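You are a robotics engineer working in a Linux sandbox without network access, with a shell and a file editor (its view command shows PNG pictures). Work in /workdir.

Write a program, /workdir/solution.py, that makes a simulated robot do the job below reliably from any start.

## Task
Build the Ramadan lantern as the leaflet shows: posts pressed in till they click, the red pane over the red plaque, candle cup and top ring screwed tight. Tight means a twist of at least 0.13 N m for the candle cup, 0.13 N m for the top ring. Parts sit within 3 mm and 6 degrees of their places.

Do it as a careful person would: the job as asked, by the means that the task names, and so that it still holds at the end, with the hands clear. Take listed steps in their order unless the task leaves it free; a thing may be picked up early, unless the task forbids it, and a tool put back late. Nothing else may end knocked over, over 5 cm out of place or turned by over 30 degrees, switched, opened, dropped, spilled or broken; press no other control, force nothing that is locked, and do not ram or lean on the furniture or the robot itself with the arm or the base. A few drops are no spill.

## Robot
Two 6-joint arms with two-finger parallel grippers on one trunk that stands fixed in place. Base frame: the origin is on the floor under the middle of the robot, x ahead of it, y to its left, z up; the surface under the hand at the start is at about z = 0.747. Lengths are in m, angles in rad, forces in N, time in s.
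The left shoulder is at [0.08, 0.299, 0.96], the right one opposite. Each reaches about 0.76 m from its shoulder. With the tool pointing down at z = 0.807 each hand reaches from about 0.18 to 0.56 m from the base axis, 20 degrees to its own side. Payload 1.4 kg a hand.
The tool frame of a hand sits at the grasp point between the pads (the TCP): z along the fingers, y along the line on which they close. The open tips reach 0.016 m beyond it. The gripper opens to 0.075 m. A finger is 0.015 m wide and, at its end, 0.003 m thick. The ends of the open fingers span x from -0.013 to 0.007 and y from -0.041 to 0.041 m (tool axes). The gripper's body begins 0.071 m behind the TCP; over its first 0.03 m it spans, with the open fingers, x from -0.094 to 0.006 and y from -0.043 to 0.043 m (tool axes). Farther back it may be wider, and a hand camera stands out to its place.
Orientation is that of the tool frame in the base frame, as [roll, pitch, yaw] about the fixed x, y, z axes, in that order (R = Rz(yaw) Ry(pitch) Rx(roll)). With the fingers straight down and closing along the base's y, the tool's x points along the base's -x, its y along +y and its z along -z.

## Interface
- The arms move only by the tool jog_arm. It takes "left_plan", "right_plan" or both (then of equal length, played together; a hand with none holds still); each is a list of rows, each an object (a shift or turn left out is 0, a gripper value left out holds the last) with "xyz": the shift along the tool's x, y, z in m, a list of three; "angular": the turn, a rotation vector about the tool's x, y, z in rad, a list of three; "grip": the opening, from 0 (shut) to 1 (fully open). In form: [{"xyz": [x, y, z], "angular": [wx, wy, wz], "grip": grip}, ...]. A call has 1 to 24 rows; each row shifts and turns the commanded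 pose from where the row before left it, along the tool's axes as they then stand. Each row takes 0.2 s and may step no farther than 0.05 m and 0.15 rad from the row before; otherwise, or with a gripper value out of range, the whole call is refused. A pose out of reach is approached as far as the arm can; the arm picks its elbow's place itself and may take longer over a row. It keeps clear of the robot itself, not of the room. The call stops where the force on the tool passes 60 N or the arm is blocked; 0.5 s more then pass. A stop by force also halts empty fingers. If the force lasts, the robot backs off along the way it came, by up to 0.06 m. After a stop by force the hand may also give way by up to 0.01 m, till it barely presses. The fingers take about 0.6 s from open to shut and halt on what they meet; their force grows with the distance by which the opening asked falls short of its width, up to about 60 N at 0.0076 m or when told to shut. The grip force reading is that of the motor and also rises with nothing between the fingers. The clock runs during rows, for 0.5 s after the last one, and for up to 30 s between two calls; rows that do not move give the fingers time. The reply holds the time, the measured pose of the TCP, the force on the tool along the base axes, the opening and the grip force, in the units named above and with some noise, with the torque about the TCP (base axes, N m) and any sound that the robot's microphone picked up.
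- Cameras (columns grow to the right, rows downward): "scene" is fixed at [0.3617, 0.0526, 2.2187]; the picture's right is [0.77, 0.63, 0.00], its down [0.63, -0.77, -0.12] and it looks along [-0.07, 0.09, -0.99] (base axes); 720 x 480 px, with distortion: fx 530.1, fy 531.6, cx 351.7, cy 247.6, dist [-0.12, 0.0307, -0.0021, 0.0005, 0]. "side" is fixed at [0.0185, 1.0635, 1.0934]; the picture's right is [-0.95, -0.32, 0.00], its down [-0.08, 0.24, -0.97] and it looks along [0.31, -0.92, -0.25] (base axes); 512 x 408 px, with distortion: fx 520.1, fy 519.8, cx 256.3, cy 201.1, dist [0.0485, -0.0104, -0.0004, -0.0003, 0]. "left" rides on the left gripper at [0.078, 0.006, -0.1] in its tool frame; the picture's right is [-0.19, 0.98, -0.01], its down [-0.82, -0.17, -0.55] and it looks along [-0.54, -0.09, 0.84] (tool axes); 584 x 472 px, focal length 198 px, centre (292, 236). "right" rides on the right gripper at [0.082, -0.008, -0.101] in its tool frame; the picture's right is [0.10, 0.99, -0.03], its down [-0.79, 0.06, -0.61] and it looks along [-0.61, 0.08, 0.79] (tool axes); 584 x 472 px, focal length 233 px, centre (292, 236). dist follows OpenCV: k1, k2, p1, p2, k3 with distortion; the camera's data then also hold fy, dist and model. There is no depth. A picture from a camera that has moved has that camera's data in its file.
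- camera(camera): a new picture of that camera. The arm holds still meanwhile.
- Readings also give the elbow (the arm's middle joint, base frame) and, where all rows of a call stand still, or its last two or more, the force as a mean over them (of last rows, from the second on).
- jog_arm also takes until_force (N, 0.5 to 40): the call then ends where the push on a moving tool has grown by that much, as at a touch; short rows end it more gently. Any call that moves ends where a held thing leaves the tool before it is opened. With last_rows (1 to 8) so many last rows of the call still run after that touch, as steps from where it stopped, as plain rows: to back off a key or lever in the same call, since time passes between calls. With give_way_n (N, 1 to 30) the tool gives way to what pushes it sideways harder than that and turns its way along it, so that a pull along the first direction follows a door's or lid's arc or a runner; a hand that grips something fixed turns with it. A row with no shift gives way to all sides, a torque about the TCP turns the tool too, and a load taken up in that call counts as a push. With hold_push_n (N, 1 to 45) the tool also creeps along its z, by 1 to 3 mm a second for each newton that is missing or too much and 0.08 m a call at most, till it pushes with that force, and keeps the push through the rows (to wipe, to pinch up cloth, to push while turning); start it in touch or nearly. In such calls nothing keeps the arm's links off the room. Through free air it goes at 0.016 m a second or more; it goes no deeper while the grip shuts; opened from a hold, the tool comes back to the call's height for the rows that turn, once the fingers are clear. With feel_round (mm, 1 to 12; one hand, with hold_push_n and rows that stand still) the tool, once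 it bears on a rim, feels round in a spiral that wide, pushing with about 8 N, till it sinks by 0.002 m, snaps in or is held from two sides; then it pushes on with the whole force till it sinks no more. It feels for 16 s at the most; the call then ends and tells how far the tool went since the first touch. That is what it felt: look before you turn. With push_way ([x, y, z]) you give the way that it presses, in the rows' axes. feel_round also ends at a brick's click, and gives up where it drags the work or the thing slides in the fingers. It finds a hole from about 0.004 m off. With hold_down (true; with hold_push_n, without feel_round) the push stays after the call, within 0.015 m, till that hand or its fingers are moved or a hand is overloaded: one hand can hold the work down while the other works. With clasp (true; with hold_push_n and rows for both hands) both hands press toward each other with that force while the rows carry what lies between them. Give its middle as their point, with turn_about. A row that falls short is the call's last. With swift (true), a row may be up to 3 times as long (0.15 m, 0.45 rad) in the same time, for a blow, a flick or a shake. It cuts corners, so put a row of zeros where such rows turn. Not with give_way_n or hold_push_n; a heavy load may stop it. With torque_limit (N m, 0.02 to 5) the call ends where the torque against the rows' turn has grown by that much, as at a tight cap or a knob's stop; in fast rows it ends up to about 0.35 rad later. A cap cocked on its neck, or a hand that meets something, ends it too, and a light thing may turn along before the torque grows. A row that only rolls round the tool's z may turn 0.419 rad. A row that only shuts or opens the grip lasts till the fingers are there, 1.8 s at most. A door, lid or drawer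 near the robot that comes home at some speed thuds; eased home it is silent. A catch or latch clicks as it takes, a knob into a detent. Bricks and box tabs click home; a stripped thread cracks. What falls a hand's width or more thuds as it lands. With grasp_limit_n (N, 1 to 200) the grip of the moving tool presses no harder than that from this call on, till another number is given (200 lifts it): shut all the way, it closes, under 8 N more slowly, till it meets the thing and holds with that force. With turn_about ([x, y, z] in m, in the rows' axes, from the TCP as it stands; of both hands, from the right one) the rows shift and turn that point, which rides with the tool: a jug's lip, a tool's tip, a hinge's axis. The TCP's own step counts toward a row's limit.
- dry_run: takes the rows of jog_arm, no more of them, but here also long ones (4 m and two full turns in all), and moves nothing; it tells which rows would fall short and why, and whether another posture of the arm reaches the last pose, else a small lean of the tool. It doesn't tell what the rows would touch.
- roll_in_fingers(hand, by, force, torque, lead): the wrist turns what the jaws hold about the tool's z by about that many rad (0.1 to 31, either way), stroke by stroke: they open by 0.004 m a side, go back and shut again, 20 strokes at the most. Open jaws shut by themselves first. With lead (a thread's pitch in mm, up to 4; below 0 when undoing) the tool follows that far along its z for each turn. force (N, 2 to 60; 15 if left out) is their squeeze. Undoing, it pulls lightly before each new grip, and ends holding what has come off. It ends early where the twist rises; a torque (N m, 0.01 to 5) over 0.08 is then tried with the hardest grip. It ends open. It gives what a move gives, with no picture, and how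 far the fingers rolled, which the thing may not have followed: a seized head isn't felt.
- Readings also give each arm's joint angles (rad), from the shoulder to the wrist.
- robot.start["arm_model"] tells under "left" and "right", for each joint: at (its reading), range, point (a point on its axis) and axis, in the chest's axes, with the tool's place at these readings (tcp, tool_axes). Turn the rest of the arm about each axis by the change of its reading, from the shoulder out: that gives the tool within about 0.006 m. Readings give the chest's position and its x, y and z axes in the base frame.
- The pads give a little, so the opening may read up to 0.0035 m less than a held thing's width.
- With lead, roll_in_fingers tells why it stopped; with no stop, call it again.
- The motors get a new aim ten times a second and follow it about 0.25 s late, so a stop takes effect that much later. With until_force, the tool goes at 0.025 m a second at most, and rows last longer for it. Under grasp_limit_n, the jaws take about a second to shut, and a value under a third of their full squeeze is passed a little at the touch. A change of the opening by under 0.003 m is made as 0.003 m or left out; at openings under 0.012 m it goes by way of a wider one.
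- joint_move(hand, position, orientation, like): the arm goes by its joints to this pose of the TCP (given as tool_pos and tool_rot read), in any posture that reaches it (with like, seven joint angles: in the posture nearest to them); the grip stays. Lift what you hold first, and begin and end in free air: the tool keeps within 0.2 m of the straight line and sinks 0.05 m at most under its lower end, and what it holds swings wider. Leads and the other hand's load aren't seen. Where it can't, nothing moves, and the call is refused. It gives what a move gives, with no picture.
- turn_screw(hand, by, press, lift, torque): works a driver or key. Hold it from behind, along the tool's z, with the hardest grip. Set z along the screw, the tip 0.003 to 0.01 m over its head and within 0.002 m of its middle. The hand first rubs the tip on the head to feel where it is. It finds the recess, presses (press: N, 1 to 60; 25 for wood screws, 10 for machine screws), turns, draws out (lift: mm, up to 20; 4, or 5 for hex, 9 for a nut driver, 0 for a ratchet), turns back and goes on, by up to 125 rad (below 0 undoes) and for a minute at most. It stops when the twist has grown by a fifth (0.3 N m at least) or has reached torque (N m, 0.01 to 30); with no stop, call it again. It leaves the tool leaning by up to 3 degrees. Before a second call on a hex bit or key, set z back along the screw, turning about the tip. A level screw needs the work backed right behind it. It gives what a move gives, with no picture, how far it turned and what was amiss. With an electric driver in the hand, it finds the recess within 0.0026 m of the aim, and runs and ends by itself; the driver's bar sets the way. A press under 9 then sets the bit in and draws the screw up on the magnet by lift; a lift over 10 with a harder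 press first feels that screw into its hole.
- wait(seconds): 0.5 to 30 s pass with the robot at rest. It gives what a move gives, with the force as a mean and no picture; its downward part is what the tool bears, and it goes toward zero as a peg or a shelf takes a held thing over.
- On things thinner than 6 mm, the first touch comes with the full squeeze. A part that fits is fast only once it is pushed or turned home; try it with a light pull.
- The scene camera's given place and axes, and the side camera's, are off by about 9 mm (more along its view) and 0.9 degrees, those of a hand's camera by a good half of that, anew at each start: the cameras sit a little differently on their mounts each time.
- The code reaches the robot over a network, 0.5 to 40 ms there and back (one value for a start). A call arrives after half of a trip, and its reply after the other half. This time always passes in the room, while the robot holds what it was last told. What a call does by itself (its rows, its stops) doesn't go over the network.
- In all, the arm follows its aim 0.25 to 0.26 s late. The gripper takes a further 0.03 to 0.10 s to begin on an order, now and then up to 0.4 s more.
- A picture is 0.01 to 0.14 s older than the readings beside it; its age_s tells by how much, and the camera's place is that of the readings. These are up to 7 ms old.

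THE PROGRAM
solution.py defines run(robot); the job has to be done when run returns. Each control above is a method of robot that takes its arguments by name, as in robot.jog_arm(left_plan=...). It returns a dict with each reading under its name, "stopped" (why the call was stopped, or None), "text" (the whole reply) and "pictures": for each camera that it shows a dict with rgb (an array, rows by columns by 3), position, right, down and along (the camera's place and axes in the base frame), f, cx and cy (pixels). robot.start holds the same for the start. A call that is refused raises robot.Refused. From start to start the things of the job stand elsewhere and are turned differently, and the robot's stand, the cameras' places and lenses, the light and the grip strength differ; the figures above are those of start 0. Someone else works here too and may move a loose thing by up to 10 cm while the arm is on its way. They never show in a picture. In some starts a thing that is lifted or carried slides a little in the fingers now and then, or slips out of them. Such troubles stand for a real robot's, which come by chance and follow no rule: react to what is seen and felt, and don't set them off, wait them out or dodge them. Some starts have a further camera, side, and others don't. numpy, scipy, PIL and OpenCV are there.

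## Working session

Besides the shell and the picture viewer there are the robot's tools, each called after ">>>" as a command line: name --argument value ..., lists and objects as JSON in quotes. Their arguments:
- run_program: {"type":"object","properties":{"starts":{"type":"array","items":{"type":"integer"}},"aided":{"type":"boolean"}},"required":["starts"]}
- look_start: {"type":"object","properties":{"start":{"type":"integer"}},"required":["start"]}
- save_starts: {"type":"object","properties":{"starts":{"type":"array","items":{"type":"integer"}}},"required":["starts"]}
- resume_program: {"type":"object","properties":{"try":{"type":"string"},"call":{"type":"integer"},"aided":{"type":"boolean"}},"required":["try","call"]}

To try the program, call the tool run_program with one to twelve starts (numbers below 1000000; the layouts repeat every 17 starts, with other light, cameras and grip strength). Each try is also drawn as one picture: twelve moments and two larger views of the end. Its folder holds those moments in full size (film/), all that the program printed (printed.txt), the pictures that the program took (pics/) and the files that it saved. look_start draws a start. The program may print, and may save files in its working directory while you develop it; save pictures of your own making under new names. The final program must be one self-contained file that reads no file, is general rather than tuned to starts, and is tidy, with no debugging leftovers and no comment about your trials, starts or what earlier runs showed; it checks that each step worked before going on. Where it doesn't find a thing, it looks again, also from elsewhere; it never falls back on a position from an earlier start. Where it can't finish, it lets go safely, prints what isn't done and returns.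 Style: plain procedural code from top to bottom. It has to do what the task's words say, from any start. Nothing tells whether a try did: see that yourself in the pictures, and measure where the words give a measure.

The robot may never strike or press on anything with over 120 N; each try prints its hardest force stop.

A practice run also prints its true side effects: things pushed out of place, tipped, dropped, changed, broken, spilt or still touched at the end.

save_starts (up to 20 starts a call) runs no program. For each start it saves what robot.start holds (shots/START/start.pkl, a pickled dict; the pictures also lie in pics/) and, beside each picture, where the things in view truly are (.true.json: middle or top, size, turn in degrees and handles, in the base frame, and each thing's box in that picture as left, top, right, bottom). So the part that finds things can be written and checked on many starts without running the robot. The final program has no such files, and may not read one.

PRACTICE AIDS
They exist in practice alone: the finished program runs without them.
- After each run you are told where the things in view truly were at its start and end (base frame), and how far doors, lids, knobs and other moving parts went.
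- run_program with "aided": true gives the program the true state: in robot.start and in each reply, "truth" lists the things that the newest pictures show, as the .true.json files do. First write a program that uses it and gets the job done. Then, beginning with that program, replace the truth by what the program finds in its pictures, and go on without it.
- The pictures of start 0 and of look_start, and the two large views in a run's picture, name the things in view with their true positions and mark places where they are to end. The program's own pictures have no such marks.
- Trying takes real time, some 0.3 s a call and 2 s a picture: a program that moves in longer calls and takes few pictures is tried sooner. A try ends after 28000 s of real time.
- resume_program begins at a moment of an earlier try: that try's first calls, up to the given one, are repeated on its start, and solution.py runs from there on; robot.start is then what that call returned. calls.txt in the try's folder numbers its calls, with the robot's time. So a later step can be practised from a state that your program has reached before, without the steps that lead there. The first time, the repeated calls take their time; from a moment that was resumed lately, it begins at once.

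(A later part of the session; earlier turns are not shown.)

>>> run_program --starts '[0,1,2,3,4,5,6,7,8]' --aided true

```text
start 0: the program ran to its end; ended at 131 s after 88 calls; force stops 0; side effects: none; picture: runs/014_start0/film.png
truly, at the start (base frame, m): lantern plinth middle [0.357, 0.129, 0.761], turned 100.0 degrees; lantern candle middle [0.394, -0.147, 0.788], turned -9.0 degrees; red glass pane middle [0.232, -0.193, 0.809], turned -107.0 degrees; blue glass pane middle [0.422, -0.215, 0.809], turned 86.0 degrees; yellow glass pane middle [0.331, -0.239, 0.809], turned 83.0 degrees; green glass pane middle [0.309, -0.222, 0.809], turned -100.0 degrees; lantern roof middle [0.287, -0.075, 0.8], turned 28.0 degrees; candle cup middle [0.265, 0.347, 0.773], turned -63.0 degrees; corner post middle [0.239, 0.555, 0.816], turned -89.0 degrees; corner post middle [0.242, 0.469, 0.815], turned -99.0 degrees; corner post middle [0.292, 0.574, 0.815], turned 98.0 degrees; corner post middle [0.328, 0.484, 0.815], turned 78.0 degrees; top ring middle [0.4, 0.588, 0.76], turned 19.0 degrees; post board middle [0.345, 0.463, 0.758], turned -89.0 degrees; pane board middle [0.355, -0.173, 0.762], turned -97.0 degrees; lantern leaflet middle [0.604, 0.169, 0.88], turned -89.0 degrees
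truly, at the end (base frame, m): lantern plinth middle [0.357, 0.129, 0.761], turned 100.0 degrees; lantern candle middle [0.394, -0.147, 0.788], turned -9.0 degrees; red glass pane middle [0.232, -0.193, 0.809], turned -107.0 degrees; blue glass pane middle [0.422, -0.215, 0.809], turned 86.0 degrees; yellow glass pane middle [0.331, -0.239, 0.809], turned 83.0 degrees; green glass pane middle [0.309, -0.222, 0.809], turned -100.0 degrees; lantern roof middle [0.287, -0.075, 0.8], turned 28.0 degrees; candle cup middle [0.265, 0.347, 0.773], turned -63.0 degrees; corner post middle [0.239, 0.555, 0.816], turned -89.0 degrees; corner post middle [0.242, 0.469, 0.815], turned -99.0 degrees; corner post middle [0.292, 0.574, 0.815], turned 98.0 degrees; corner post middle [0.328, 0.484, 0.815], turned 78.0 degrees; top ring middle [0.4, 0.588, 0.76], turned 19.0 degrees; post board middle [0.345, 0.463, 0.758], turned -89.0 degrees; small yellow t-shirt middle [0.327, 0.738, 0.784], its own corners (two of the hem, then the upper outer ends) [[0.408, 0.69, 0.753], [0.234, 0.661, 0.756], [0.26, 0.731, 0.752], [0.348, 0.742, 0.752]], the middle of its top edge [0.261, 0.752, 0.753], 18% lying open; washing tub middle [0.335, 0.729, 0.789], turned 3.0 degrees

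start 1: the program ran to its end; ended at 131 s after 88 calls; force stops 0; side effects: none; picture: runs/014_start1/film.png
truly, at the start (base frame, m): lantern plinth middle [0.449, 0.159, 0.767], turned 58.0 degrees; lantern candle middle [0.562, -0.277, 0.796], turned -27.0 degrees; red glass pane middle [0.439, -0.235, 0.82], turned -90.0 degrees; blue glass pane middle [0.474, -0.23, 0.82], turned 101.0 degrees; green glass pane middle [0.379, -0.235, 0.82], turned 90.0 degrees; yellow glass pane middle [0.319, -0.234, 0.82], turned -90.0 degrees; lantern roof middle [0.405, -0.094, 0.81], turned 7.0 degrees; candle cup middle [0.543, 0.33, 0.781], turned -4.0 degrees; corner post middle [0.322, 0.536, 0.827], turned 175.0 degrees; corner post middle [0.323, 0.486, 0.828], turned -92.0 degrees; corner post middle [0.394, 0.529, 0.827], turned 99.0 degrees; corner post middle [0.372, 0.476, 0.827], turned 76.0 degrees; top ring middle [0.468, 0.441, 0.772], turned 129.0 degrees; post board middle [0.435, 0.451, 0.764], turned -92.0 degrees; pane board middle [0.437, -0.173, 0.769], turned -90.0 degrees; small yellow t-shirt middle [0.451, 0.726, 0.789], its own corners (two of the hem, then the upper outer ends) [[0.53, 0.673, 0.758], [0.354, 0.654, 0.761], [0.384, 0.723, 0.757], [0.473, 0.729, 0.757]], the middle of its top edge [0.387, 0.744, 0.758], 18% lying open
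truly, at the end (base frame, m): lantern plinth middle [0.449, 0.159, 0.767], turned 58.0 degrees; lantern candle middle [0.562, -0.277, 0.796], turned -27.0 degrees; red glass pane middle [0.439, -0.235, 0.82], turned -90.0 degrees; blue glass pane middle [0.474, -0.23, 0.82], turned 101.0 degrees; green glass pane middle [0.379, -0.235, 0.82], turned 90.0 degrees; yellow glass pane middle [0.319, -0.234, 0.82], turned -90.0 degrees; lantern roof middle [0.405, -0.094, 0.81], turned 7.0 degrees; candle cup middle [0.543, 0.33, 0.781], turned -4.0 degrees; corner post middle [0.322, 0.536, 0.827], turned 175.0 degrees; corner post middle [0.323, 0.486, 0.828], turned -92.0 degrees; corner post middle [0.394, 0.529, 0.827], turned 99.0 degrees; corner post middle [0.372, 0.476, 0.827], turned 76.0 degrees; top ring middle [0.468, 0.441, 0.772], turned 129.0 degrees; post board middle [0.435, 0.451, 0.764], turned -92.0 degrees; small yellow t-shirt middle [0.451, 0.726, 0.789], its own corners (two of the hem, then the upper outer ends) [[0.53, 0.673, 0.758], [0.354, 0.654, 0.761], [0.384, 0.723, 0.757], [0.473, 0.729, 0.757]], the middle of its top edge [0.387, 0.744, 0.758], 18% lying open; washing tub middle [0.459, 0.717, 0.796], turned 0.0 degrees

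start 2: the program ran to its end; ended at 131 s after 88 calls; force stops 0; side effects: none; picture: runs/014_start2/film.png
truly, at the start (base frame, m): lantern plinth middle [0.471, 0.037, 0.762], turned 42.0 degrees; lantern candle middle [0.556, -0.297, 0.791], turned 171.0 degrees; red glass pane middle [0.482, -0.377, 0.814], turned 90.0 degrees; yellow glass pane middle [0.369, -0.406, 0.814], turned -63.0 degrees; green glass pane middle [0.423, -0.371, 0.814], turned -93.0 degrees; blue glass pane middle [0.338, -0.401, 0.814], turned 107.0 degrees; lantern roof middle [0.348, -0.223, 0.804], turned 58.0 degrees; candle cup middle [0.596, 0.351, 0.775], turned -44.0 degrees; corner post middle [0.365, 0.396, 0.822], turned -95.0 degrees; corner post middle [0.353, 0.3, 0.821], turned -84.0 degrees; corner post middle [0.416, 0.401, 0.821], turned -177.0 degrees; corner post middle [0.417, 0.342, 0.821], turned 91.0 degrees; top ring middle [0.507, 0.298, 0.767], turned -34.0 degrees; pane board middle [0.426, -0.326, 0.763], turned -76.0 degrees; post board middle [0.469, 0.285, 0.759], turned -95.0 degrees
truly, at the end (base frame, m): lantern plinth middle [0.471, 0.037, 0.762], turned 42.0 degrees; lantern candle middle [0.556, -0.297, 0.791], turned 171.0 degrees; red glass pane middle [0.482, -0.377, 0.814], turned 90.0 degrees; yellow glass pane middle [0.369, -0.406, 0.814], turned -63.0 degrees; green glass pane middle [0.423, -0.371, 0.814], turned -93.0 degrees; blue glass pane middle [0.338, -0.401, 0.814], turned 107.0 degrees; lantern roof middle [0.348, -0.223, 0.804], turned 58.0 degrees; candle cup middle [0.596, 0.351, 0.775], turned -44.0 degrees; corner post middle [0.365, 0.396, 0.822], turned -95.0 degrees; corner post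 middle [0.353, 0.3, 0.821], turned -84.0 degrees; corner post middle [0.416, 0.401, 0.821], turned -177.0 degrees; corner post middle [0.417, 0.342, 0.821], turned 91.0 degrees; top ring middle [0.507, 0.298, 0.767], turned -34.0 degrees; pane board middle [0.426, -0.326, 0.763], turned -76.0 degrees; small yellow t-shirt middle [0.498, 0.558, 0.784], its own corners (two of the hem, then the upper outer ends) [[0.574, 0.502, 0.752], [0.398, 0.489, 0.756], [0.43, 0.557, 0.752], [0.519, 0.56, 0.752]], the middle of its top edge [0.434, 0.578, 0.753], 18% lying open; washing tub middle [0.505, 0.548, 0.789], turned -2.0 degrees

start 3: the program ran to its end; ended at 129 s after 88 calls; force stops 0; side effects: none; picture: runs/014_start3/film.png
truly, at the start (base frame, m): lantern plinth middle [0.423, 0.258, 0.756], turned -133.0 degrees; lantern candle middle [0.608, 0.07, 0.784], turned 45.0 degrees; red glass pane middle [0.656, 0.021, 0.807], turned -76.0 degrees; yellow glass pane middle [0.505, -0.065, 0.807], turned -62.0 degrees; green glass pane middle [0.615, -0.026, 0.807], turned -54.0 degrees; blue glass pane middle [0.576, -0.044, 0.807], turned -61.0 degrees; lantern roof middle [0.423, 0.079, 0.793], turned 104.0 degrees; candle cup middle [0.288, 0.479, 0.769], turned 174.0 degrees; corner post middle [0.058, 0.547, 0.814], turned 36.0 degrees; corner post middle [0.098, 0.49, 0.814], turned 125.0 degrees; corner post middle [0.115, 0.587, 0.814], turned -55.0 degrees; corner post middle [0.155, 0.53, 0.814], turned 125.0 degrees; top ring middle [0.214, 0.575, 0.76], turned 82.0 degrees; post board middle [0.205, 0.528, 0.753], turned -55.0 degrees; lantern leaflet middle [0.589, 0.456, 0.873], turned -50.0 degrees
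truly, at the end (base frame, m): lantern plinth middle [0.423, 0.258, 0.756], turned -133.0 degrees; lantern candle middle [0.608, 0.07, 0.784], turned 45.0 degrees; red glass pane middle [0.656, 0.021, 0.807], turned -76.0 degrees; yellow glass pane middle [0.505, -0.065, 0.807], turned -62.0 degrees; green glass pane middle [0.615, -0.026, 0.807], turned -54.0 degrees; blue glass pane middle [0.576, -0.044, 0.807], turned -61.0 degrees; lantern roof middle [0.423, 0.079, 0.793], turned 104.0 degrees; candle cup middle [0.288, 0.479, 0.769], turned 174.0 degrees; corner post middle [0.058, 0.547, 0.814], turned 36.0 degrees; corner post middle [0.098, 0.49, 0.814], turned 125.0 degrees; corner post middle [0.115, 0.587, 0.814], turned -55.0 degrees; corner post middle [0.155, 0.53, 0.814], turned 125.0 degrees; top ring middle [0.214, 0.575, 0.76], turned 82.0 degrees; post board middle [0.205, 0.528, 0.753], turned -55.0 degrees; lantern leaflet middle [0.589, 0.456, 0.873], turned -50.0 degrees; small yellow t-shirt middle [0.021, 0.746, 0.777], its own corners (two of the hem, then the upper outer ends) [[0.115, 0.756, 0.746], [-0.007, 0.628, 0.75], [-0.028, 0.699, 0.746], [0.035, 0.762, 0.746]], the middle of its top edge [-0.04, 0.717, 0.746], 18% lying open

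start 4: the program ran to its end; ended at 131 s after 88 calls; force stops 0; side effects: none; picture: runs/014_start4/film.png
truly, at the start (base frame, m): lantern plinth middle [0.486, 0.422, 0.765], turned -51.0 degrees; lantern candle middle [0.746, 0.223, 0.792], turned -54.0 degrees; red glass pane middle [0.634, 0.019, 0.814], turned -40.0 degrees; blue glass pane middle [0.716, 0.149, 0.814], turned -41.0 degrees; yellow glass pane middle [0.664, 0.074, 0.814], turned 142.0 degrees; green glass pane middle [0.755, 0.182, 0.814], turned 144.0 degrees; lantern roof middle [0.551, 0.177, 0.804], turned 93.0 degrees; candle cup middle [0.27, 0.506, 0.778], turned -80.0 degrees; corner post middle [0.078, 0.598, 0.821], turned -59.0 degrees; corner post middle [0.112, 0.541, 0.821], turned -59.0 degrees; corner post middle [0.143, 0.61, 0.82], turned 34.0 degrees; corner post middle [0.169, 0.576, 0.821], turned -59.0 degrees; top ring middle [0.202, 0.617, 0.77], turned -74.0 degrees; small yellow t-shirt middle [0.0, 0.774, 0.787], its own corners (two of the hem, then the upper outer ends) [[0.092, 0.8, 0.756], [-0.006, 0.653, 0.76], [-0.04, 0.72, 0.756], [0.012, 0.792, 0.756]], the middle of its top edge [-0.055, 0.736, 0.757], 18% lying open; washing tub middle [0.013, 0.774, 0.79], turned 50.0 degrees; post board middle [0.216, 0.571, 0.762], turned -59.0 degrees
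truly, at the end (base frame, m): lantern plinth middle [0.486, 0.422, 0.765], turned -51.0 degrees; lantern candle middle [0.746, 0.223, 0.792], turned -54.0 degrees; red glass pane middle [0.634, 0.019, 0.814], turned -40.0 degrees; blue glass pane middle [0.716, 0.149, 0.814], turned -41.0 degrees; yellow glass pane middle [0.664, 0.074, 0.814], turned 142.0 degrees; green glass pane middle [0.755, 0.182, 0.814], turned 144.0 degrees; lantern roof middle [0.551, 0.177, 0.804], turned 93.0 degrees; candle cup middle [0.27, 0.506, 0.778], turned -80.0 degrees; corner post middle [0.078, 0.598, 0.821], turned -59.0 degrees; corner post middle [0.112, 0.541, 0.821], turned -59.0 degrees; corner post middle [0.143, 0.61, 0.82], turned 34.0 degrees; corner post middle [0.169, 0.576, 0.821], turned -59.0 degrees; top ring middle [0.202, 0.617, 0.77], turned -74.0 degrees; post board middle [0.216, 0.571, 0.762], turned -59.0 degrees; small yellow t-shirt middle [0.0, 0.774, 0.787], its own corners (two of the hem, then the upper outer ends) [[0.092, 0.8, 0.756], [-0.006, 0.653, 0.76], [-0.04, 0.72, 0.756], [0.012, 0.792, 0.756]], the middle of its top edge [-0.055, 0.736, 0.757], 18% lying open; washing tub middle [0.013, 0.774, 0.79], turned 50.0 degrees

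start 5: the program ran to its end; ended at 130 s after 88 calls; force stops 0; side effects: none; picture: runs/014_start5/film.png
truly, at the start (base frame, m): lantern plinth middle [0.462, 0.002, 0.762], turned -92.0 degrees; lantern candle middle [0.463, -0.397, 0.788], turned -21.0 degrees; red glass pane middle [0.38, -0.416, 0.809], turned 91.0 degrees; yellow glass pane middle [0.253, -0.432, 0.809], turned 79.0 degrees; green glass pane middle [0.305, -0.416, 0.809], turned 80.0 degrees; blue glass pane middle [0.324, -0.414, 0.809], turned 81.0 degrees; lantern roof middle [0.261, -0.235, 0.797], turned -20.0 degrees; candle cup middle [0.517, 0.268, 0.774], turned -108.0 degrees; corner post middle [0.345, 0.398, 0.815], turned 87.0 degrees; corner post middle [0.316, 0.331, 0.816], turned -97.0 degrees; corner post middle [0.39, 0.388, 0.816], turned -97.0 degrees; corner post middle [0.381, 0.323, 0.816], turned -97.0 degrees; top ring middle [0.4, 0.257, 0.766], turned -13.0 degrees; post board middle [0.415, 0.29, 0.759], turned -97.0 degrees; pane board middle [0.336, -0.371, 0.762], turned -88.0 degrees; lantern leaflet middle [0.634, -0.095, 0.88], turned -98.0 degrees
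truly, at the end (base frame, m): lantern plinth middle [0.462, 0.002, 0.762], turned -92.0 degrees; lantern candle middle [0.463, -0.397, 0.788], turned -21.0 degrees; red glass pane middle [0.38, -0.416, 0.809], turned 91.0 degrees; yellow glass pane middle [0.253, -0.432, 0.809], turned 79.0 degrees; green glass pane middle [0.305, -0.416, 0.809], turned 80.0 degrees; blue glass pane middle [0.324, -0.414, 0.809], turned 81.0 degrees; lantern roof middle [0.261, -0.235, 0.797], turned -20.0 degrees; candle cup middle [0.517, 0.268, 0.774], turned -108.0 degrees; corner post middle [0.345, 0.398, 0.815], turned 87.0 degrees; corner post middle [0.316, 0.331, 0.816], turned -97.0 degrees; corner post middle [0.39, 0.388, 0.816], turned -97.0 degrees; corner post middle [0.381, 0.323, 0.816], turned -97.0 degrees; top ring middle [0.4, 0.257, 0.766], turned -13.0 degrees; pane board middle [0.336, -0.371, 0.762], turned -88.0 degrees; small yellow t-shirt middle [0.454, 0.549, 0.784], its own corners (two of the hem, then the upper outer ends) [[0.527, 0.489, 0.753], [0.35, 0.485, 0.756], [0.386, 0.551, 0.752], [0.475, 0.549, 0.752]], the middle of its top edge [0.391, 0.572, 0.753], 18% lying open; washing tub middle [0.461, 0.538, 0.788], turned -5.0 degrees

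start 6: the program ran to its end; ended at 130 s after 88 calls; force stops 0; side effects: none; picture: runs/014_start6/film.png
truly, at the start (base frame, m): lantern plinth middle [0.337, 0.392, 0.767], turned -168.0 degrees; lantern candle middle [0.546, 0.251, 0.796], turned -120.0 degrees; red glass pane middle [0.601, 0.07, 0.82], turned -61.0 degrees; green glass pane middle [0.546, 0.057, 0.82], turned 130.0 degrees; blue glass pane middle [0.521, 0.013, 0.82], turned 130.0 degrees; yellow glass pane middle [0.654, 0.11, 0.82], turned -50.0 degrees; lantern roof middle [0.468, 0.19, 0.809], turned -65.0 degrees; candle cup middle [0.23, 0.605, 0.78], turned -101.0 degrees; corner post middle [0.02, 0.623, 0.826], turned 127.0 degrees; corner post middle [0.048, 0.582, 0.827], turned 131.0 degrees; corner post middle [0.036, 0.671, 0.826], turned 140.0 degrees; corner post middle [0.103, 0.629, 0.827], turned 131.0 degrees; top ring middle [0.15, 0.641, 0.772], turned -90.0 degrees; lantern leaflet middle [0.58, 0.557, 0.884], turned -47.0 degrees; post board middle [0.155, 0.633, 0.764], turned -49.0 degrees; pane board middle [0.572, 0.135, 0.768], turned -50.0 degrees
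truly, at the end (base frame, m): lantern plinth middle [0.337, 0.392, 0.767], turned -168.0 degrees; lantern candle middle [0.546, 0.251, 0.796], turned -120.0 degrees; red glass pane middle [0.601, 0.07, 0.82], turned -61.0 degrees; green glass pane middle [0.546, 0.057, 0.82], turned 130.0 degrees; blue glass pane middle [0.521, 0.013, 0.82], turned 130.0 degrees; yellow glass pane middle [0.654, 0.11, 0.82], turned -50.0 degrees; lantern roof middle [0.468, 0.19, 0.809], turned -65.0 degrees; candle cup middle [0.23, 0.605, 0.78], turned -101.0 degrees; corner post middle [0.02, 0.623, 0.826], turned 127.0 degrees; corner post middle [0.048, 0.582, 0.827], turned 131.0 degrees; corner post middle [0.036, 0.671, 0.826], turned 140.0 degrees; corner post middle [0.103, 0.629, 0.827], turned 131.0 degrees; top ring middle [0.15, 0.641, 0.772], turned -90.0 degrees; post board middle [0.155, 0.633, 0.764], turned -49.0 degrees; lantern leaflet middle [0.58, 0.557, 0.884], turned -47.0 degrees

start 7: the program ran to its end; ended at 129 s after 88 calls; force stops 0; side effects: none; picture: runs/014_start7/film.png
truly, at the start (base frame, m): lantern plinth middle [0.505, 0.128, 0.762], turned 114.0 degrees; lantern candle middle [0.56, -0.177, 0.791], turned 135.0 degrees; red glass pane middle [0.392, -0.316, 0.815], turned 91.0 degrees; green glass pane middle [0.452, -0.315, 0.815], turned -89.0 degrees; blue glass pane middle [0.492, -0.328, 0.815], turned -80.0 degrees; yellow glass pane middle [0.332, -0.317, 0.815], turned 91.0 degrees; lantern roof middle [0.316, -0.148, 0.801], turned 3.0 degrees; candle cup middle [0.596, 0.354, 0.775], turned -152.0 degrees; corner post middle [0.356, 0.452, 0.821], turned 102.0 degrees; corner post middle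 [0.364, 0.403, 0.822], turned 2.0 degrees; corner post middle [0.439, 0.472, 0.822], turned 3.0 degrees; corner post middle [0.432, 0.374, 0.821], turned 84.0 degrees; top ring middle [0.53, 0.46, 0.767], turned -114.0 degrees; post board middle [0.476, 0.367, 0.759], turned -93.0 degrees; pane board middle [0.448, -0.253, 0.763], turned -89.0 degrees
truly, at the end (base frame, m): lantern plinth middle [0.505, 0.128, 0.762], turned 114.0 degrees; lantern candle middle [0.56, -0.177, 0.791], turned 135.0 degrees; red glass pane middle [0.392, -0.316, 0.815], turned 91.0 degrees; green glass pane middle [0.452, -0.315, 0.815], turned -89.0 degrees; blue glass pane middle [0.492, -0.328, 0.815], turned -80.0 degrees; yellow glass pane middle [0.332, -0.317, 0.815], turned 91.0 degrees; lantern roof middle [0.316, -0.148, 0.801], turned 3.0 degrees; candle cup middle [0.596, 0.354, 0.775], turned -152.0 degrees; corner post middle [0.356, 0.452, 0.821], turned 102.0 degrees; corner post middle [0.364, 0.403, 0.822], turned 2.0 degrees; corner post middle [0.439, 0.472, 0.822], turned 3.0 degrees; corner post middle [0.432, 0.374, 0.821], turned 84.0 degrees; top ring middle [0.53, 0.46, 0.767], turned -114.0 degrees; small yellow t-shirt middle [0.495, 0.652, 0.783], its own corners (two of the hem, then the upper outer ends) [[0.572, 0.596, 0.752], [0.395, 0.584, 0.755], [0.428, 0.651, 0.751], [0.517, 0.654, 0.751]], the middle of its top edge [0.431, 0.672, 0.752], 18% lying open; pane board middle [0.448, -0.253, 0.763], turned -89.0 degrees; washing tub middle [0.502, 0.642, 0.786], turned -2.0 degrees

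start 8: the program ran to its end; ended at 131 s after 88 calls; force stops 0; side effects: none; picture: runs/014_start8/film.png
truly, at the start (base frame, m): lantern plinth middle [0.355, 0.358, 0.774], turned -66.0 degrees; lantern candle middle [0.622, 0.246, 0.803], turned 60.0 degrees; red glass pane middle [0.583, 0.042, 0.826], turned -54.0 degrees; green glass pane middle [0.638, 0.086, 0.826], turned 120.0 degrees; blue glass pane middle [0.548, 0.029, 0.826], turned 124.0 degrees; yellow glass pane middle [0.51, 0.018, 0.826], turned -40.0 degrees; lantern roof middle [0.466, 0.154, 0.816], turned 10.0 degrees; candle cup middle [0.206, 0.512, 0.787], turned -168.0 degrees; corner post middle [0.002, 0.623, 0.834], turned 131.0 degrees; corner post middle [0.078, 0.57, 0.833], turned 136.0 degrees; corner post middle [0.073, 0.656, 0.833], turned 121.0 degrees; corner post middle [0.104, 0.616, 0.834], turned -49.0 degrees; top ring middle [0.129, 0.779, 0.771], turned 104.0 degrees; post board middle [0.156, 0.62, 0.771], turned -49.0 degrees; small yellow t-shirt middle [-0.035, 0.83, 0.795], its own corners (two of the hem, then the upper outer ends) [[0.059, 0.845, 0.764], [-0.056, 0.71, 0.767], [-0.081, 0.781, 0.763], [-0.021, 0.847, 0.763]], the middle of its top edge [-0.094, 0.798, 0.764], 18% lying open; washing tub middle [-0.022, 0.828, 0.799], turned 43.0 degrees
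truly, at the end (base frame, m): lantern plinth middle [0.355, 0.358, 0.774], turned -66.0 degrees; lantern candle middle [0.622, 0.246, 0.803], turned 60.0 degrees; red glass pane middle [0.583, 0.042, 0.826], turned -54.0 degrees; green glass pane middle [0.638, 0.086, 0.826], turned 120.0 degrees; blue glass pane middle [0.548, 0.029, 0.826], turned 124.0 degrees; yellow glass pane middle [0.51, 0.018, 0.826], turned -40.0 degrees; lantern roof middle [0.466, 0.154, 0.816], turned 10.0 degrees; candle cup middle [0.206, 0.512, 0.787], turned -168.0 degrees; corner post middle [0.002, 0.623, 0.834], turned 131.0 degrees; corner post middle [0.078, 0.57, 0.833], turned 136.0 degrees; corner post middle [0.073, 0.656, 0.833], turned 121.0 degrees; corner post middle [0.104, 0.616, 0.834], turned -49.0 degrees; top ring middle [0.129, 0.779, 0.771], turned 104.0 degrees; post board middle [0.156, 0.62, 0.771], turned -49.0 degrees; lantern leaflet middle [0.557, 0.571, 0.891], turned -47.0 degrees
```

>>> run_program --starts '[9,10,11,12,13,14,15,16]' --aided true

```text
start 9: the program ran to its end; ended at 129 s after 88 calls; force stops 0; side effects: none; picture: runs/015_start9/film.png
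truly, at the start (base frame, m): lantern plinth middle [0.412, 0.341, 0.771], turned 133.0 degrees; lantern candle middle [0.676, 0.191, 0.799], turned -165.0 degrees; red glass pane middle [0.541, 0.019, 0.822], turned -71.0 degrees; blue glass pane middle [0.669, 0.079, 0.822], turned -81.0 degrees; yellow glass pane middle [0.612, 0.059, 0.822], turned 104.0 degrees; green glass pane middle [0.587, 0.059, 0.822], turned 113.0 degrees; lantern roof middle [0.553, 0.176, 0.812], turned -166.0 degrees; candle cup middle [0.232, 0.756, 0.784], turned 116.0 degrees; corner post middle [0.046, 0.61, 0.83], turned -48.0 degrees; corner post middle [0.094, 0.558, 0.83], turned 132.0 degrees; corner post middle [0.08, 0.644, 0.829], turned -52.0 degrees; corner post middle [0.145, 0.605, 0.83], turned 132.0 degrees; top ring middle [0.183, 0.582, 0.776], turned -158.0 degrees; post board middle [0.195, 0.61, 0.768], turned -48.0 degrees; small yellow t-shirt middle [0.006, 0.832, 0.793], its own corners (two of the hem, then the upper outer ends) [[0.1, 0.845, 0.762], [-0.017, 0.713, 0.765], [-0.041, 0.784, 0.761], [0.02, 0.848, 0.761]], the middle of its top edge [-0.053, 0.801, 0.762], 18% lying open; washing tub middle [0.019, 0.83, 0.801], turned 42.0 degrees
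truly, at the end (base frame, m): lantern plinth middle [0.412, 0.341, 0.771], turned 133.0 degrees; lantern candle middle [0.676, 0.191, 0.799], turned -165.0 degrees; red glass pane middle [0.541, 0.019, 0.822], turned -71.0 degrees; blue glass pane middle [0.669, 0.079, 0.822], turned -81.0 degrees; yellow glass pane middle [0.612, 0.059, 0.822], turned 104.0 degrees; green glass pane middle [0.587, 0.059, 0.822], turned 113.0 degrees; lantern roof middle [0.553, 0.176, 0.812], turned -166.0 degrees; candle cup middle [0.232, 0.756, 0.784], turned 116.0 degrees; corner post middle [0.046, 0.61, 0.83], turned -48.0 degrees; corner post middle [0.094, 0.558, 0.83], turned 132.0 degrees; corner post middle [0.08, 0.644, 0.829], turned -52.0 degrees; corner post middle [0.145, 0.605, 0.83], turned 132.0 degrees; top ring middle [0.183, 0.582, 0.776], turned -158.0 degrees; post board middle [0.195, 0.61, 0.768], turned -48.0 degrees; lantern leaflet middle [0.584, 0.562, 0.889], turned -49.0 degrees; small yellow t-shirt middle [0.006, 0.832, 0.793], its own corners (two of the hem, then the upper outer ends) [[0.1, 0.845, 0.762], [-0.017, 0.713, 0.765], [-0.041, 0.784, 0.761], [0.02, 0.848, 0.761]], the middle of its top edge [-0.053, 0.801, 0.762], 18% lying open

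start 10: the program ran to its end; ended at 129 s after 88 calls; force stops 0; side effects: none; picture: runs/015_start10/film.png
truly, at the start (base frame, m): lantern plinth middle [0.406, 0.001, 0.772], turned -164.0 degrees; lantern candle middle [0.414, -0.229, 0.801], turned -62.0 degrees; red glass pane middle [0.468, -0.346, 0.824], turned 95.0 degrees; blue glass pane middle [0.385, -0.339, 0.824], turned 89.0 degrees; yellow glass pane middle [0.329, -0.364, 0.824], turned -75.0 degrees; green glass pane middle [0.302, -0.354, 0.824], turned -87.0 degrees; lantern roof middle [0.303, -0.195, 0.814], turned 20.0 degrees; candle cup middle [0.494, 0.236, 0.785], turned 14.0 degrees; corner post middle [0.28, 0.468, 0.832], turned -90.0 degrees; corner post middle [0.261, 0.411, 0.831], turned 163.0 degrees; corner post middle [0.352, 0.468, 0.832], turned -90.0 degrees; corner post middle [0.376, 0.395, 0.831], turned 100.0 degrees; top ring middle [0.482, 0.369, 0.777], turned -158.0 degrees; post board middle [0.393, 0.364, 0.769], turned -90.0 degrees; pane board middle [0.401, -0.289, 0.773], turned -85.0 degrees; lantern leaflet middle [0.665, -0.01, 0.889], turned -90.0 degrees
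truly, at the end (base frame, m): lantern plinth middle [0.406, 0.001, 0.772], turned -164.0 degrees; lantern candle middle [0.414, -0.229, 0.801], turned -62.0 degrees; red glass pane middle [0.468, -0.346, 0.824], turned 95.0 degrees; blue glass pane middle [0.385, -0.339, 0.824], turned 89.0 degrees; yellow glass pane middle [0.329, -0.364, 0.824], turned -75.0 degrees; green glass pane middle [0.302, -0.354, 0.824], turned -87.0 degrees; lantern roof middle [0.303, -0.195, 0.814], turned 20.0 degrees; candle cup middle [0.494, 0.236, 0.785], turned 14.0 degrees; corner post middle [0.28, 0.468, 0.832], turned -90.0 degrees; corner post middle [0.261, 0.411, 0.831], turned 163.0 degrees; corner post middle [0.352, 0.468, 0.832], turned -90.0 degrees; corner post middle [0.376, 0.395, 0.831], turned 100.0 degrees; top ring middle [0.482, 0.369, 0.777], turned -158.0 degrees; small yellow t-shirt middle [0.392, 0.643, 0.793], its own corners (two of the hem, then the upper outer ends) [[0.472, 0.592, 0.762], [0.297, 0.567, 0.765], [0.324, 0.637, 0.761], [0.413, 0.646, 0.761]], the middle of its top edge [0.326, 0.658, 0.762], 18% lying open; washing tub middle [0.4, 0.633, 0.798], turned 2.0 degrees; pane board middle [0.401, -0.289, 0.773], turned -85.0 degrees

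start 11: the program ran to its end; ended at 129 s after 88 calls; force stops 0; side effects: none; picture: runs/015_start11/film.png
truly, at the start (base frame, m): lantern plinth middle [0.39, -0.066, 0.771], turned -1.0 degrees; lantern candle middle [0.429, -0.339, 0.8], turned -29.0 degrees; red glass pane middle [0.386, -0.414, 0.824], turned -77.0 degrees; blue glass pane middle [0.268, -0.394, 0.824], turned 89.0 degrees; yellow glass pane middle [0.35, -0.405, 0.824], turned 90.0 degrees; green glass pane middle [0.231, -0.405, 0.824], turned -90.0 degrees; lantern roof middle [0.292, -0.248, 0.813], turned -49.0 degrees; candle cup middle [0.441, 0.239, 0.784], turned 136.0 degrees; corner post middle [0.321, 0.396, 0.831], turned -94.0 degrees; corner post middle [0.315, 0.324, 0.831], turned -94.0 degrees; corner post middle [0.396, 0.363, 0.83], turned 168.0 degrees; corner post middle [0.365, 0.312, 0.83], turned 83.0 degrees; top ring middle [0.523, 0.362, 0.776], turned 72.0 degrees; small yellow t-shirt middle [0.455, 0.562, 0.792], its own corners (two of the hem, then the upper outer ends) [[0.528, 0.503, 0.761], [0.351, 0.499, 0.765], [0.387, 0.564, 0.76], [0.476, 0.563, 0.76]], the middle of its top edge [0.392, 0.586, 0.761], 18% lying open; washing tub middle [0.461, 0.552, 0.797], turned -5.0 degrees; pane board middle [0.349, -0.344, 0.772], turned -90.0 degrees
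truly, at the end (base frame, m): lantern plinth middle [0.39, -0.066, 0.771], turned -1.0 degrees; lantern candle middle [0.429, -0.339, 0.8], turned -29.0 degrees; red glass pane middle [0.386, -0.414, 0.824], turned -77.0 degrees; blue glass pane middle [0.268, -0.394, 0.824], turned 89.0 degrees; yellow glass pane middle [0.35, -0.405, 0.824], turned 90.0 degrees; green glass pane middle [0.231, -0.405, 0.824], turned -90.0 degrees; lantern roof middle [0.292, -0.248, 0.813], turned -49.0 degrees; candle cup middle [0.441, 0.239, 0.784], turned 136.0 degrees; corner post middle [0.321, 0.396, 0.831], turned -94.0 degrees; corner post middle [0.315, 0.324, 0.831], turned -94.0 degrees; corner post middle [0.396, 0.363, 0.83], turned 168.0 degrees; corner post middle [0.365, 0.312, 0.83], turned 83.0 degrees; top ring middle [0.523, 0.362, 0.776], turned 72.0 degrees; pane board middle [0.349, -0.344, 0.772], turned -90.0 degrees; small yellow t-shirt middle [0.455, 0.562, 0.792], its own corners (two of the hem, then the upper outer ends) [[0.528, 0.503, 0.761], [0.351, 0.499, 0.765], [0.387, 0.564, 0.76], [0.476, 0.563, 0.76]], the middle of its top edge [0.392, 0.586, 0.761], 18% lying open; washing tub middle [0.461, 0.552, 0.797], turned -5.0 degrees

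start 12: the program ran to its end; ended at 129 s after 88 calls; force stops 0; side effects: none; picture: runs/015_start12/film.png
truly, at the start (base frame, m): lantern plinth middle [0.53, -0.008, 0.773], turned -39.0 degrees; lantern candle middle [0.655, -0.314, 0.789], turned -14.0 degrees; red glass pane middle [0.41, -0.327, 0.822], turned 70.0 degrees; blue glass pane middle [0.539, -0.369, 0.822], turned 75.0 degrees; yellow glass pane middle [0.358, -0.337, 0.822], turned 75.0 degrees; green glass pane middle [0.461, -0.363, 0.822], turned 68.0 degrees; lantern roof middle [0.436, -0.159, 0.81], turned 80.0 degrees; candle cup middle [0.453, 0.26, 0.786], turned 133.0 degrees; corner post middle [0.347, 0.397, 0.829], turned 103.0 degrees; corner post middle [0.397, 0.304, 0.829], turned 96.0 degrees; corner post middle [0.437, 0.407, 0.83], turned -80.0 degrees; corner post middle [0.464, 0.318, 0.829], turned 84.0 degrees; top ring middle [0.564, 0.347, 0.778], turned -175.0 degrees; post board middle [0.492, 0.319, 0.771], turned -80.0 degrees; pane board middle [0.498, -0.299, 0.774], turned -105.0 degrees
truly, at the end (base frame, m): lantern plinth middle [0.53, -0.008, 0.773], turned -39.0 degrees; lantern candle middle [0.655, -0.314, 0.789], turned -14.0 degrees; red glass pane middle [0.41, -0.327, 0.822], turned 70.0 degrees; blue glass pane middle [0.539, -0.369, 0.822], turned 75.0 degrees; yellow glass pane middle [0.358, -0.337, 0.822], turned 75.0 degrees; green glass pane middle [0.461, -0.363, 0.822], turned 68.0 degrees; lantern roof middle [0.436, -0.159, 0.81], turned 80.0 degrees; candle cup middle [0.453, 0.26, 0.786], turned 133.0 degrees; corner post middle [0.347, 0.397, 0.829], turned 103.0 degrees; corner post middle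 [0.397, 0.304, 0.829], turned 96.0 degrees; corner post middle [0.437, 0.407, 0.83], turned -80.0 degrees; corner post middle [0.464, 0.318, 0.829], turned 84.0 degrees; top ring middle [0.564, 0.347, 0.778], turned -175.0 degrees; small yellow t-shirt middle [0.48, 0.593, 0.796], its own corners (two of the hem, then the upper outer ends) [[0.561, 0.544, 0.765], [0.387, 0.515, 0.768], [0.413, 0.585, 0.764], [0.501, 0.597, 0.764]], the middle of its top edge [0.414, 0.607, 0.765], 18% lying open; washing tub middle [0.488, 0.583, 0.804], turned 3.0 degrees; pane board middle [0.498, -0.299, 0.774], turned -105.0 degrees

start 13: the program ran to its end; ended at 128 s after 88 calls; force stops 0; side effects: none; picture: runs/015_start13/film.png
truly, at the start (base frame, m): lantern plinth middle [0.474, 0.08, 0.757], turned -75.0 degrees; lantern candle middle [0.555, -0.25, 0.784], turned 11.0 degrees; red glass pane middle [0.331, -0.392, 0.807], turned -76.0 degrees; yellow glass pane middle [0.473, -0.338, 0.807], turned 104.0 degrees; blue glass pane middle [0.535, -0.337, 0.807], turned 112.0 degrees; green glass pane middle [0.386, -0.38, 0.807], turned -78.0 degrees; lantern roof middle [0.385, -0.17, 0.795], turned 38.0 degrees; candle cup middle [0.532, 0.45, 0.77], turned -177.0 degrees; corner post middle [0.316, 0.446, 0.814], turned -89.0 degrees; corner post middle [0.344, 0.375, 0.813], turned 105.0 degrees; corner post middle [0.385, 0.447, 0.814], turned -89.0 degrees; corner post middle [0.405, 0.366, 0.813], turned 79.0 degrees; top ring middle [0.452, 0.341, 0.762], turned 104.0 degrees; pane board middle [0.451, -0.303, 0.758], turned -82.0 degrees; post board middle [0.425, 0.351, 0.754], turned -89.0 degrees
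truly, at the end (base frame, m): lantern plinth middle [0.474, 0.08, 0.757], turned -75.0 degrees; lantern candle middle [0.555, -0.25, 0.784], turned 11.0 degrees; red glass pane middle [0.331, -0.392, 0.807], turned -76.0 degrees; yellow glass pane middle [0.473, -0.338, 0.807], turned 104.0 degrees; blue glass pane middle [0.535, -0.337, 0.807], turned 112.0 degrees; green glass pane middle [0.386, -0.38, 0.807], turned -78.0 degrees; lantern roof middle [0.385, -0.17, 0.795], turned 38.0 degrees; candle cup middle [0.532, 0.45, 0.77], turned -177.0 degrees; corner post middle [0.316, 0.446, 0.814], turned -89.0 degrees; corner post middle [0.344, 0.375, 0.813], turned 105.0 degrees; corner post middle [0.385, 0.447, 0.814], turned -89.0 degrees; corner post middle [0.405, 0.366, 0.813], turned 79.0 degrees; top ring middle [0.452, 0.341, 0.762], turned 104.0 degrees; small yellow t-shirt middle [0.42, 0.633, 0.779], its own corners (two of the hem, then the upper outer ends) [[0.502, 0.586, 0.748], [0.328, 0.553, 0.752], [0.353, 0.623, 0.747], [0.441, 0.637, 0.747]], the middle of its top edge [0.354, 0.645, 0.748], 18% lying open; washing tub middle [0.428, 0.624, 0.785], turned 4.0 degrees; pane board middle [0.451, -0.303, 0.758], turned -82.0 degrees

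start 14: the program ran to its end; ended at 129 s after 88 calls; force stops 0; side effects: none; picture: runs/015_start14/film.png
truly, at the start (base frame, m): lantern plinth middle [0.44, 0.028, 0.756], turned 122.0 degrees; lantern candle middle [0.519, -0.173, 0.771], turned -142.0 degrees; red glass pane middle [0.406, -0.356, 0.804], turned 94.0 degrees; yellow glass pane middle [0.357, -0.333, 0.804], turned 69.0 degrees; green glass pane middle [0.321, -0.349, 0.804], turned 86.0 degrees; blue glass pane middle [0.462, -0.36, 0.804], turned 87.0 degrees; lantern roof middle [0.313, -0.201, 0.791], turned 13.0 degrees; candle cup middle [0.423, 0.25, 0.768], turned 33.0 degrees; corner post middle [0.332, 0.422, 0.811], turned -92.0 degrees; corner post middle [0.33, 0.356, 0.811], turned -92.0 degrees; corner post middle [0.398, 0.42, 0.811], turned -92.0 degrees; corner post middle [0.396, 0.354, 0.811], turned -92.0 degrees; top ring middle [0.52, 0.446, 0.755], turned 16.0 degrees; post board middle [0.433, 0.325, 0.753], turned -92.0 degrees; pane board middle [0.431, -0.3, 0.757], turned -94.0 degrees; lantern leaflet middle [0.688, 0.084, 0.874], turned -87.0 degrees
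truly, at the end (base frame, m): lantern plinth middle [0.44, 0.028, 0.756], turned 122.0 degrees; lantern candle middle [0.519, -0.173, 0.771], turned -142.0 degrees; red glass pane middle [0.406, -0.356, 0.804], turned 94.0 degrees; yellow glass pane middle [0.357, -0.333, 0.804], turned 69.0 degrees; green glass pane middle [0.321, -0.349, 0.804], turned 86.0 degrees; blue glass pane middle [0.462, -0.36, 0.804], turned 87.0 degrees; lantern roof middle [0.313, -0.201, 0.791], turned 13.0 degrees; candle cup middle [0.423, 0.25, 0.768], turned 33.0 degrees; corner post middle [0.332, 0.422, 0.811], turned -92.0 degrees; corner post middle [0.33, 0.356, 0.811], turned -92.0 degrees; corner post middle [0.398, 0.42, 0.811], turned -92.0 degrees; corner post middle [0.396, 0.354, 0.811], turned -92.0 degrees; top ring middle [0.52, 0.446, 0.755], turned 16.0 degrees; small yellow t-shirt middle [0.436, 0.602, 0.778], its own corners (two of the hem, then the upper outer ends) [[0.515, 0.549, 0.747], [0.339, 0.528, 0.751], [0.368, 0.597, 0.747], [0.457, 0.605, 0.747]], the middle of its top edge [0.371, 0.619, 0.747], 18% lying open; washing tub middle [0.443, 0.592, 0.785], turned 0.0 degrees; pane board middle [0.431, -0.3, 0.757], turned -94.0 degrees

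start 15: the program ran to its end; ended at 128 s after 88 calls; force stops 0; side effects: none; picture: runs/015_start15/film.png
truly, at the start (base frame, m): lantern plinth middle [0.426, 0.122, 0.76], turned -88.0 degrees; lantern candle middle [0.499, -0.416, 0.788], turned -29.0 degrees; red glass pane middle [0.273, -0.348, 0.811], turned -94.0 degrees; green glass pane middle [0.466, -0.349, 0.811], turned 76.0 degrees; blue glass pane middle [0.311, -0.35, 0.811], turned -102.0 degrees; yellow glass pane middle [0.37, -0.35, 0.811], turned 78.0 degrees; lantern roof middle [0.344, -0.22, 0.801], turned 131.0 degrees; candle cup middle [0.415, 0.283, 0.773], turned -146.0 degrees; corner post middle [0.336, 0.428, 0.818], turned 92.0 degrees; corner post middle [0.32, 0.379, 0.819], turned -94.0 degrees; corner post middle [0.388, 0.422, 0.818], turned 81.0 degrees; corner post middle [0.39, 0.374, 0.819], turned -94.0 degrees; top ring middle [0.309, 0.32, 0.764], turned -124.0 degrees; post board middle [0.429, 0.342, 0.757], turned -94.0 degrees; pane board middle [0.392, -0.296, 0.761], turned -94.0 degrees; lantern leaflet middle [0.675, 0.051, 0.877], turned -94.0 degrees
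truly, at the end (base frame, m): lantern plinth middle [0.426, 0.122, 0.76], turned -88.0 degrees; lantern candle middle [0.499, -0.416, 0.788], turned -29.0 degrees; red glass pane middle [0.273, -0.348, 0.811], turned -94.0 degrees; green glass pane middle [0.466, -0.349, 0.811], turned 76.0 degrees; blue glass pane middle [0.311, -0.35, 0.811], turned -102.0 degrees; yellow glass pane middle [0.37, -0.35, 0.811], turned 78.0 degrees; lantern roof middle [0.344, -0.22, 0.801], turned 131.0 degrees; candle cup middle [0.415, 0.283, 0.773], turned -146.0 degrees; corner post middle [0.336, 0.428, 0.818], turned 92.0 degrees; corner post middle [0.32, 0.379, 0.819], turned -94.0 degrees; corner post middle [0.388, 0.422, 0.818], turned 81.0 degrees; corner post middle [0.39, 0.374, 0.819], turned -94.0 degrees; top ring middle [0.309, 0.32, 0.764], turned -124.0 degrees; pane board middle [0.392, -0.296, 0.761], turned -94.0 degrees; small yellow t-shirt middle [0.446, 0.615, 0.781], its own corners (two of the hem, then the upper outer ends) [[0.522, 0.559, 0.75], [0.345, 0.547, 0.753], [0.378, 0.614, 0.749], [0.467, 0.617, 0.749]], the middle of its top edge [0.381, 0.636, 0.75], 18% lying open; washing tub middle [0.453, 0.605, 0.784], turned -3.0 degrees

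start 16: the program ran to its end; ended at 131 s after 88 calls; force stops 0; side effects: none; picture: runs/015_start16/film.png
truly, at the start (base frame, m): lantern plinth middle [0.489, 0.125, 0.76], turned 99.0 degrees; lantern candle middle [0.516, -0.243, 0.789], turned -150.0 degrees; red glass pane middle [0.382, -0.31, 0.813], turned -97.0 degrees; yellow glass pane middle [0.419, -0.324, 0.813], turned 80.0 degrees; green glass pane middle [0.302, -0.298, 0.813], turned -83.0 degrees; blue glass pane middle [0.264, -0.294, 0.813], turned 83.0 degrees; lantern roof middle [0.353, -0.134, 0.802], turned 51.0 degrees; candle cup middle [0.382, 0.298, 0.774], turned 151.0 degrees; corner post middle [0.35, 0.49, 0.821], turned -96.0 degrees; corner post middle [0.343, 0.418, 0.821], turned -96.0 degrees; corner post middle [0.422, 0.483, 0.821], turned -96.0 degrees; corner post middle [0.415, 0.411, 0.821], turned 84.0 degrees; top ring middle [0.517, 0.38, 0.765], turned 23.0 degrees; pane board middle [0.388, -0.249, 0.761], turned -97.0 degrees; post board middle [0.453, 0.376, 0.757], turned -96.0 degrees; lantern leaflet middle [0.69, 0.066, 0.877], turned -94.0 degrees
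truly, at the end (base frame, m): lantern plinth middle [0.489, 0.125, 0.76], turned 99.0 degrees; lantern candle middle [0.516, -0.243, 0.789], turned -150.0 degrees; red glass pane middle [0.382, -0.31, 0.813], turned -97.0 degrees; yellow glass pane middle [0.419, -0.324, 0.813], turned 80.0 degrees; green glass pane middle [0.302, -0.298, 0.813], turned -83.0 degrees; blue glass pane middle [0.264, -0.294, 0.813], turned 83.0 degrees; lantern roof middle [0.353, -0.134, 0.802], turned 51.0 degrees; candle cup middle [0.382, 0.298, 0.774], turned 151.0 degrees; corner post middle [0.35, 0.49, 0.821], turned -96.0 degrees; corner post middle [0.343, 0.418, 0.821], turned -96.0 degrees; corner post middle [0.422, 0.483, 0.821], turned -96.0 degrees; corner post middle [0.415, 0.411, 0.821], turned 84.0 degrees; top ring middle [0.517, 0.38, 0.765], turned 23.0 degrees; pane board middle [0.388, -0.249, 0.761], turned -97.0 degrees; small yellow t-shirt middle [0.476, 0.653, 0.781], its own corners (two of the hem, then the upper outer ends) [[0.552, 0.595, 0.75], [0.375, 0.587, 0.754], [0.409, 0.653, 0.749], [0.498, 0.655, 0.749]], the middle of its top edge [0.413, 0.675, 0.75], 18% lying open; post board middle [0.453, 0.376, 0.757], turned -96.0 degrees
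```

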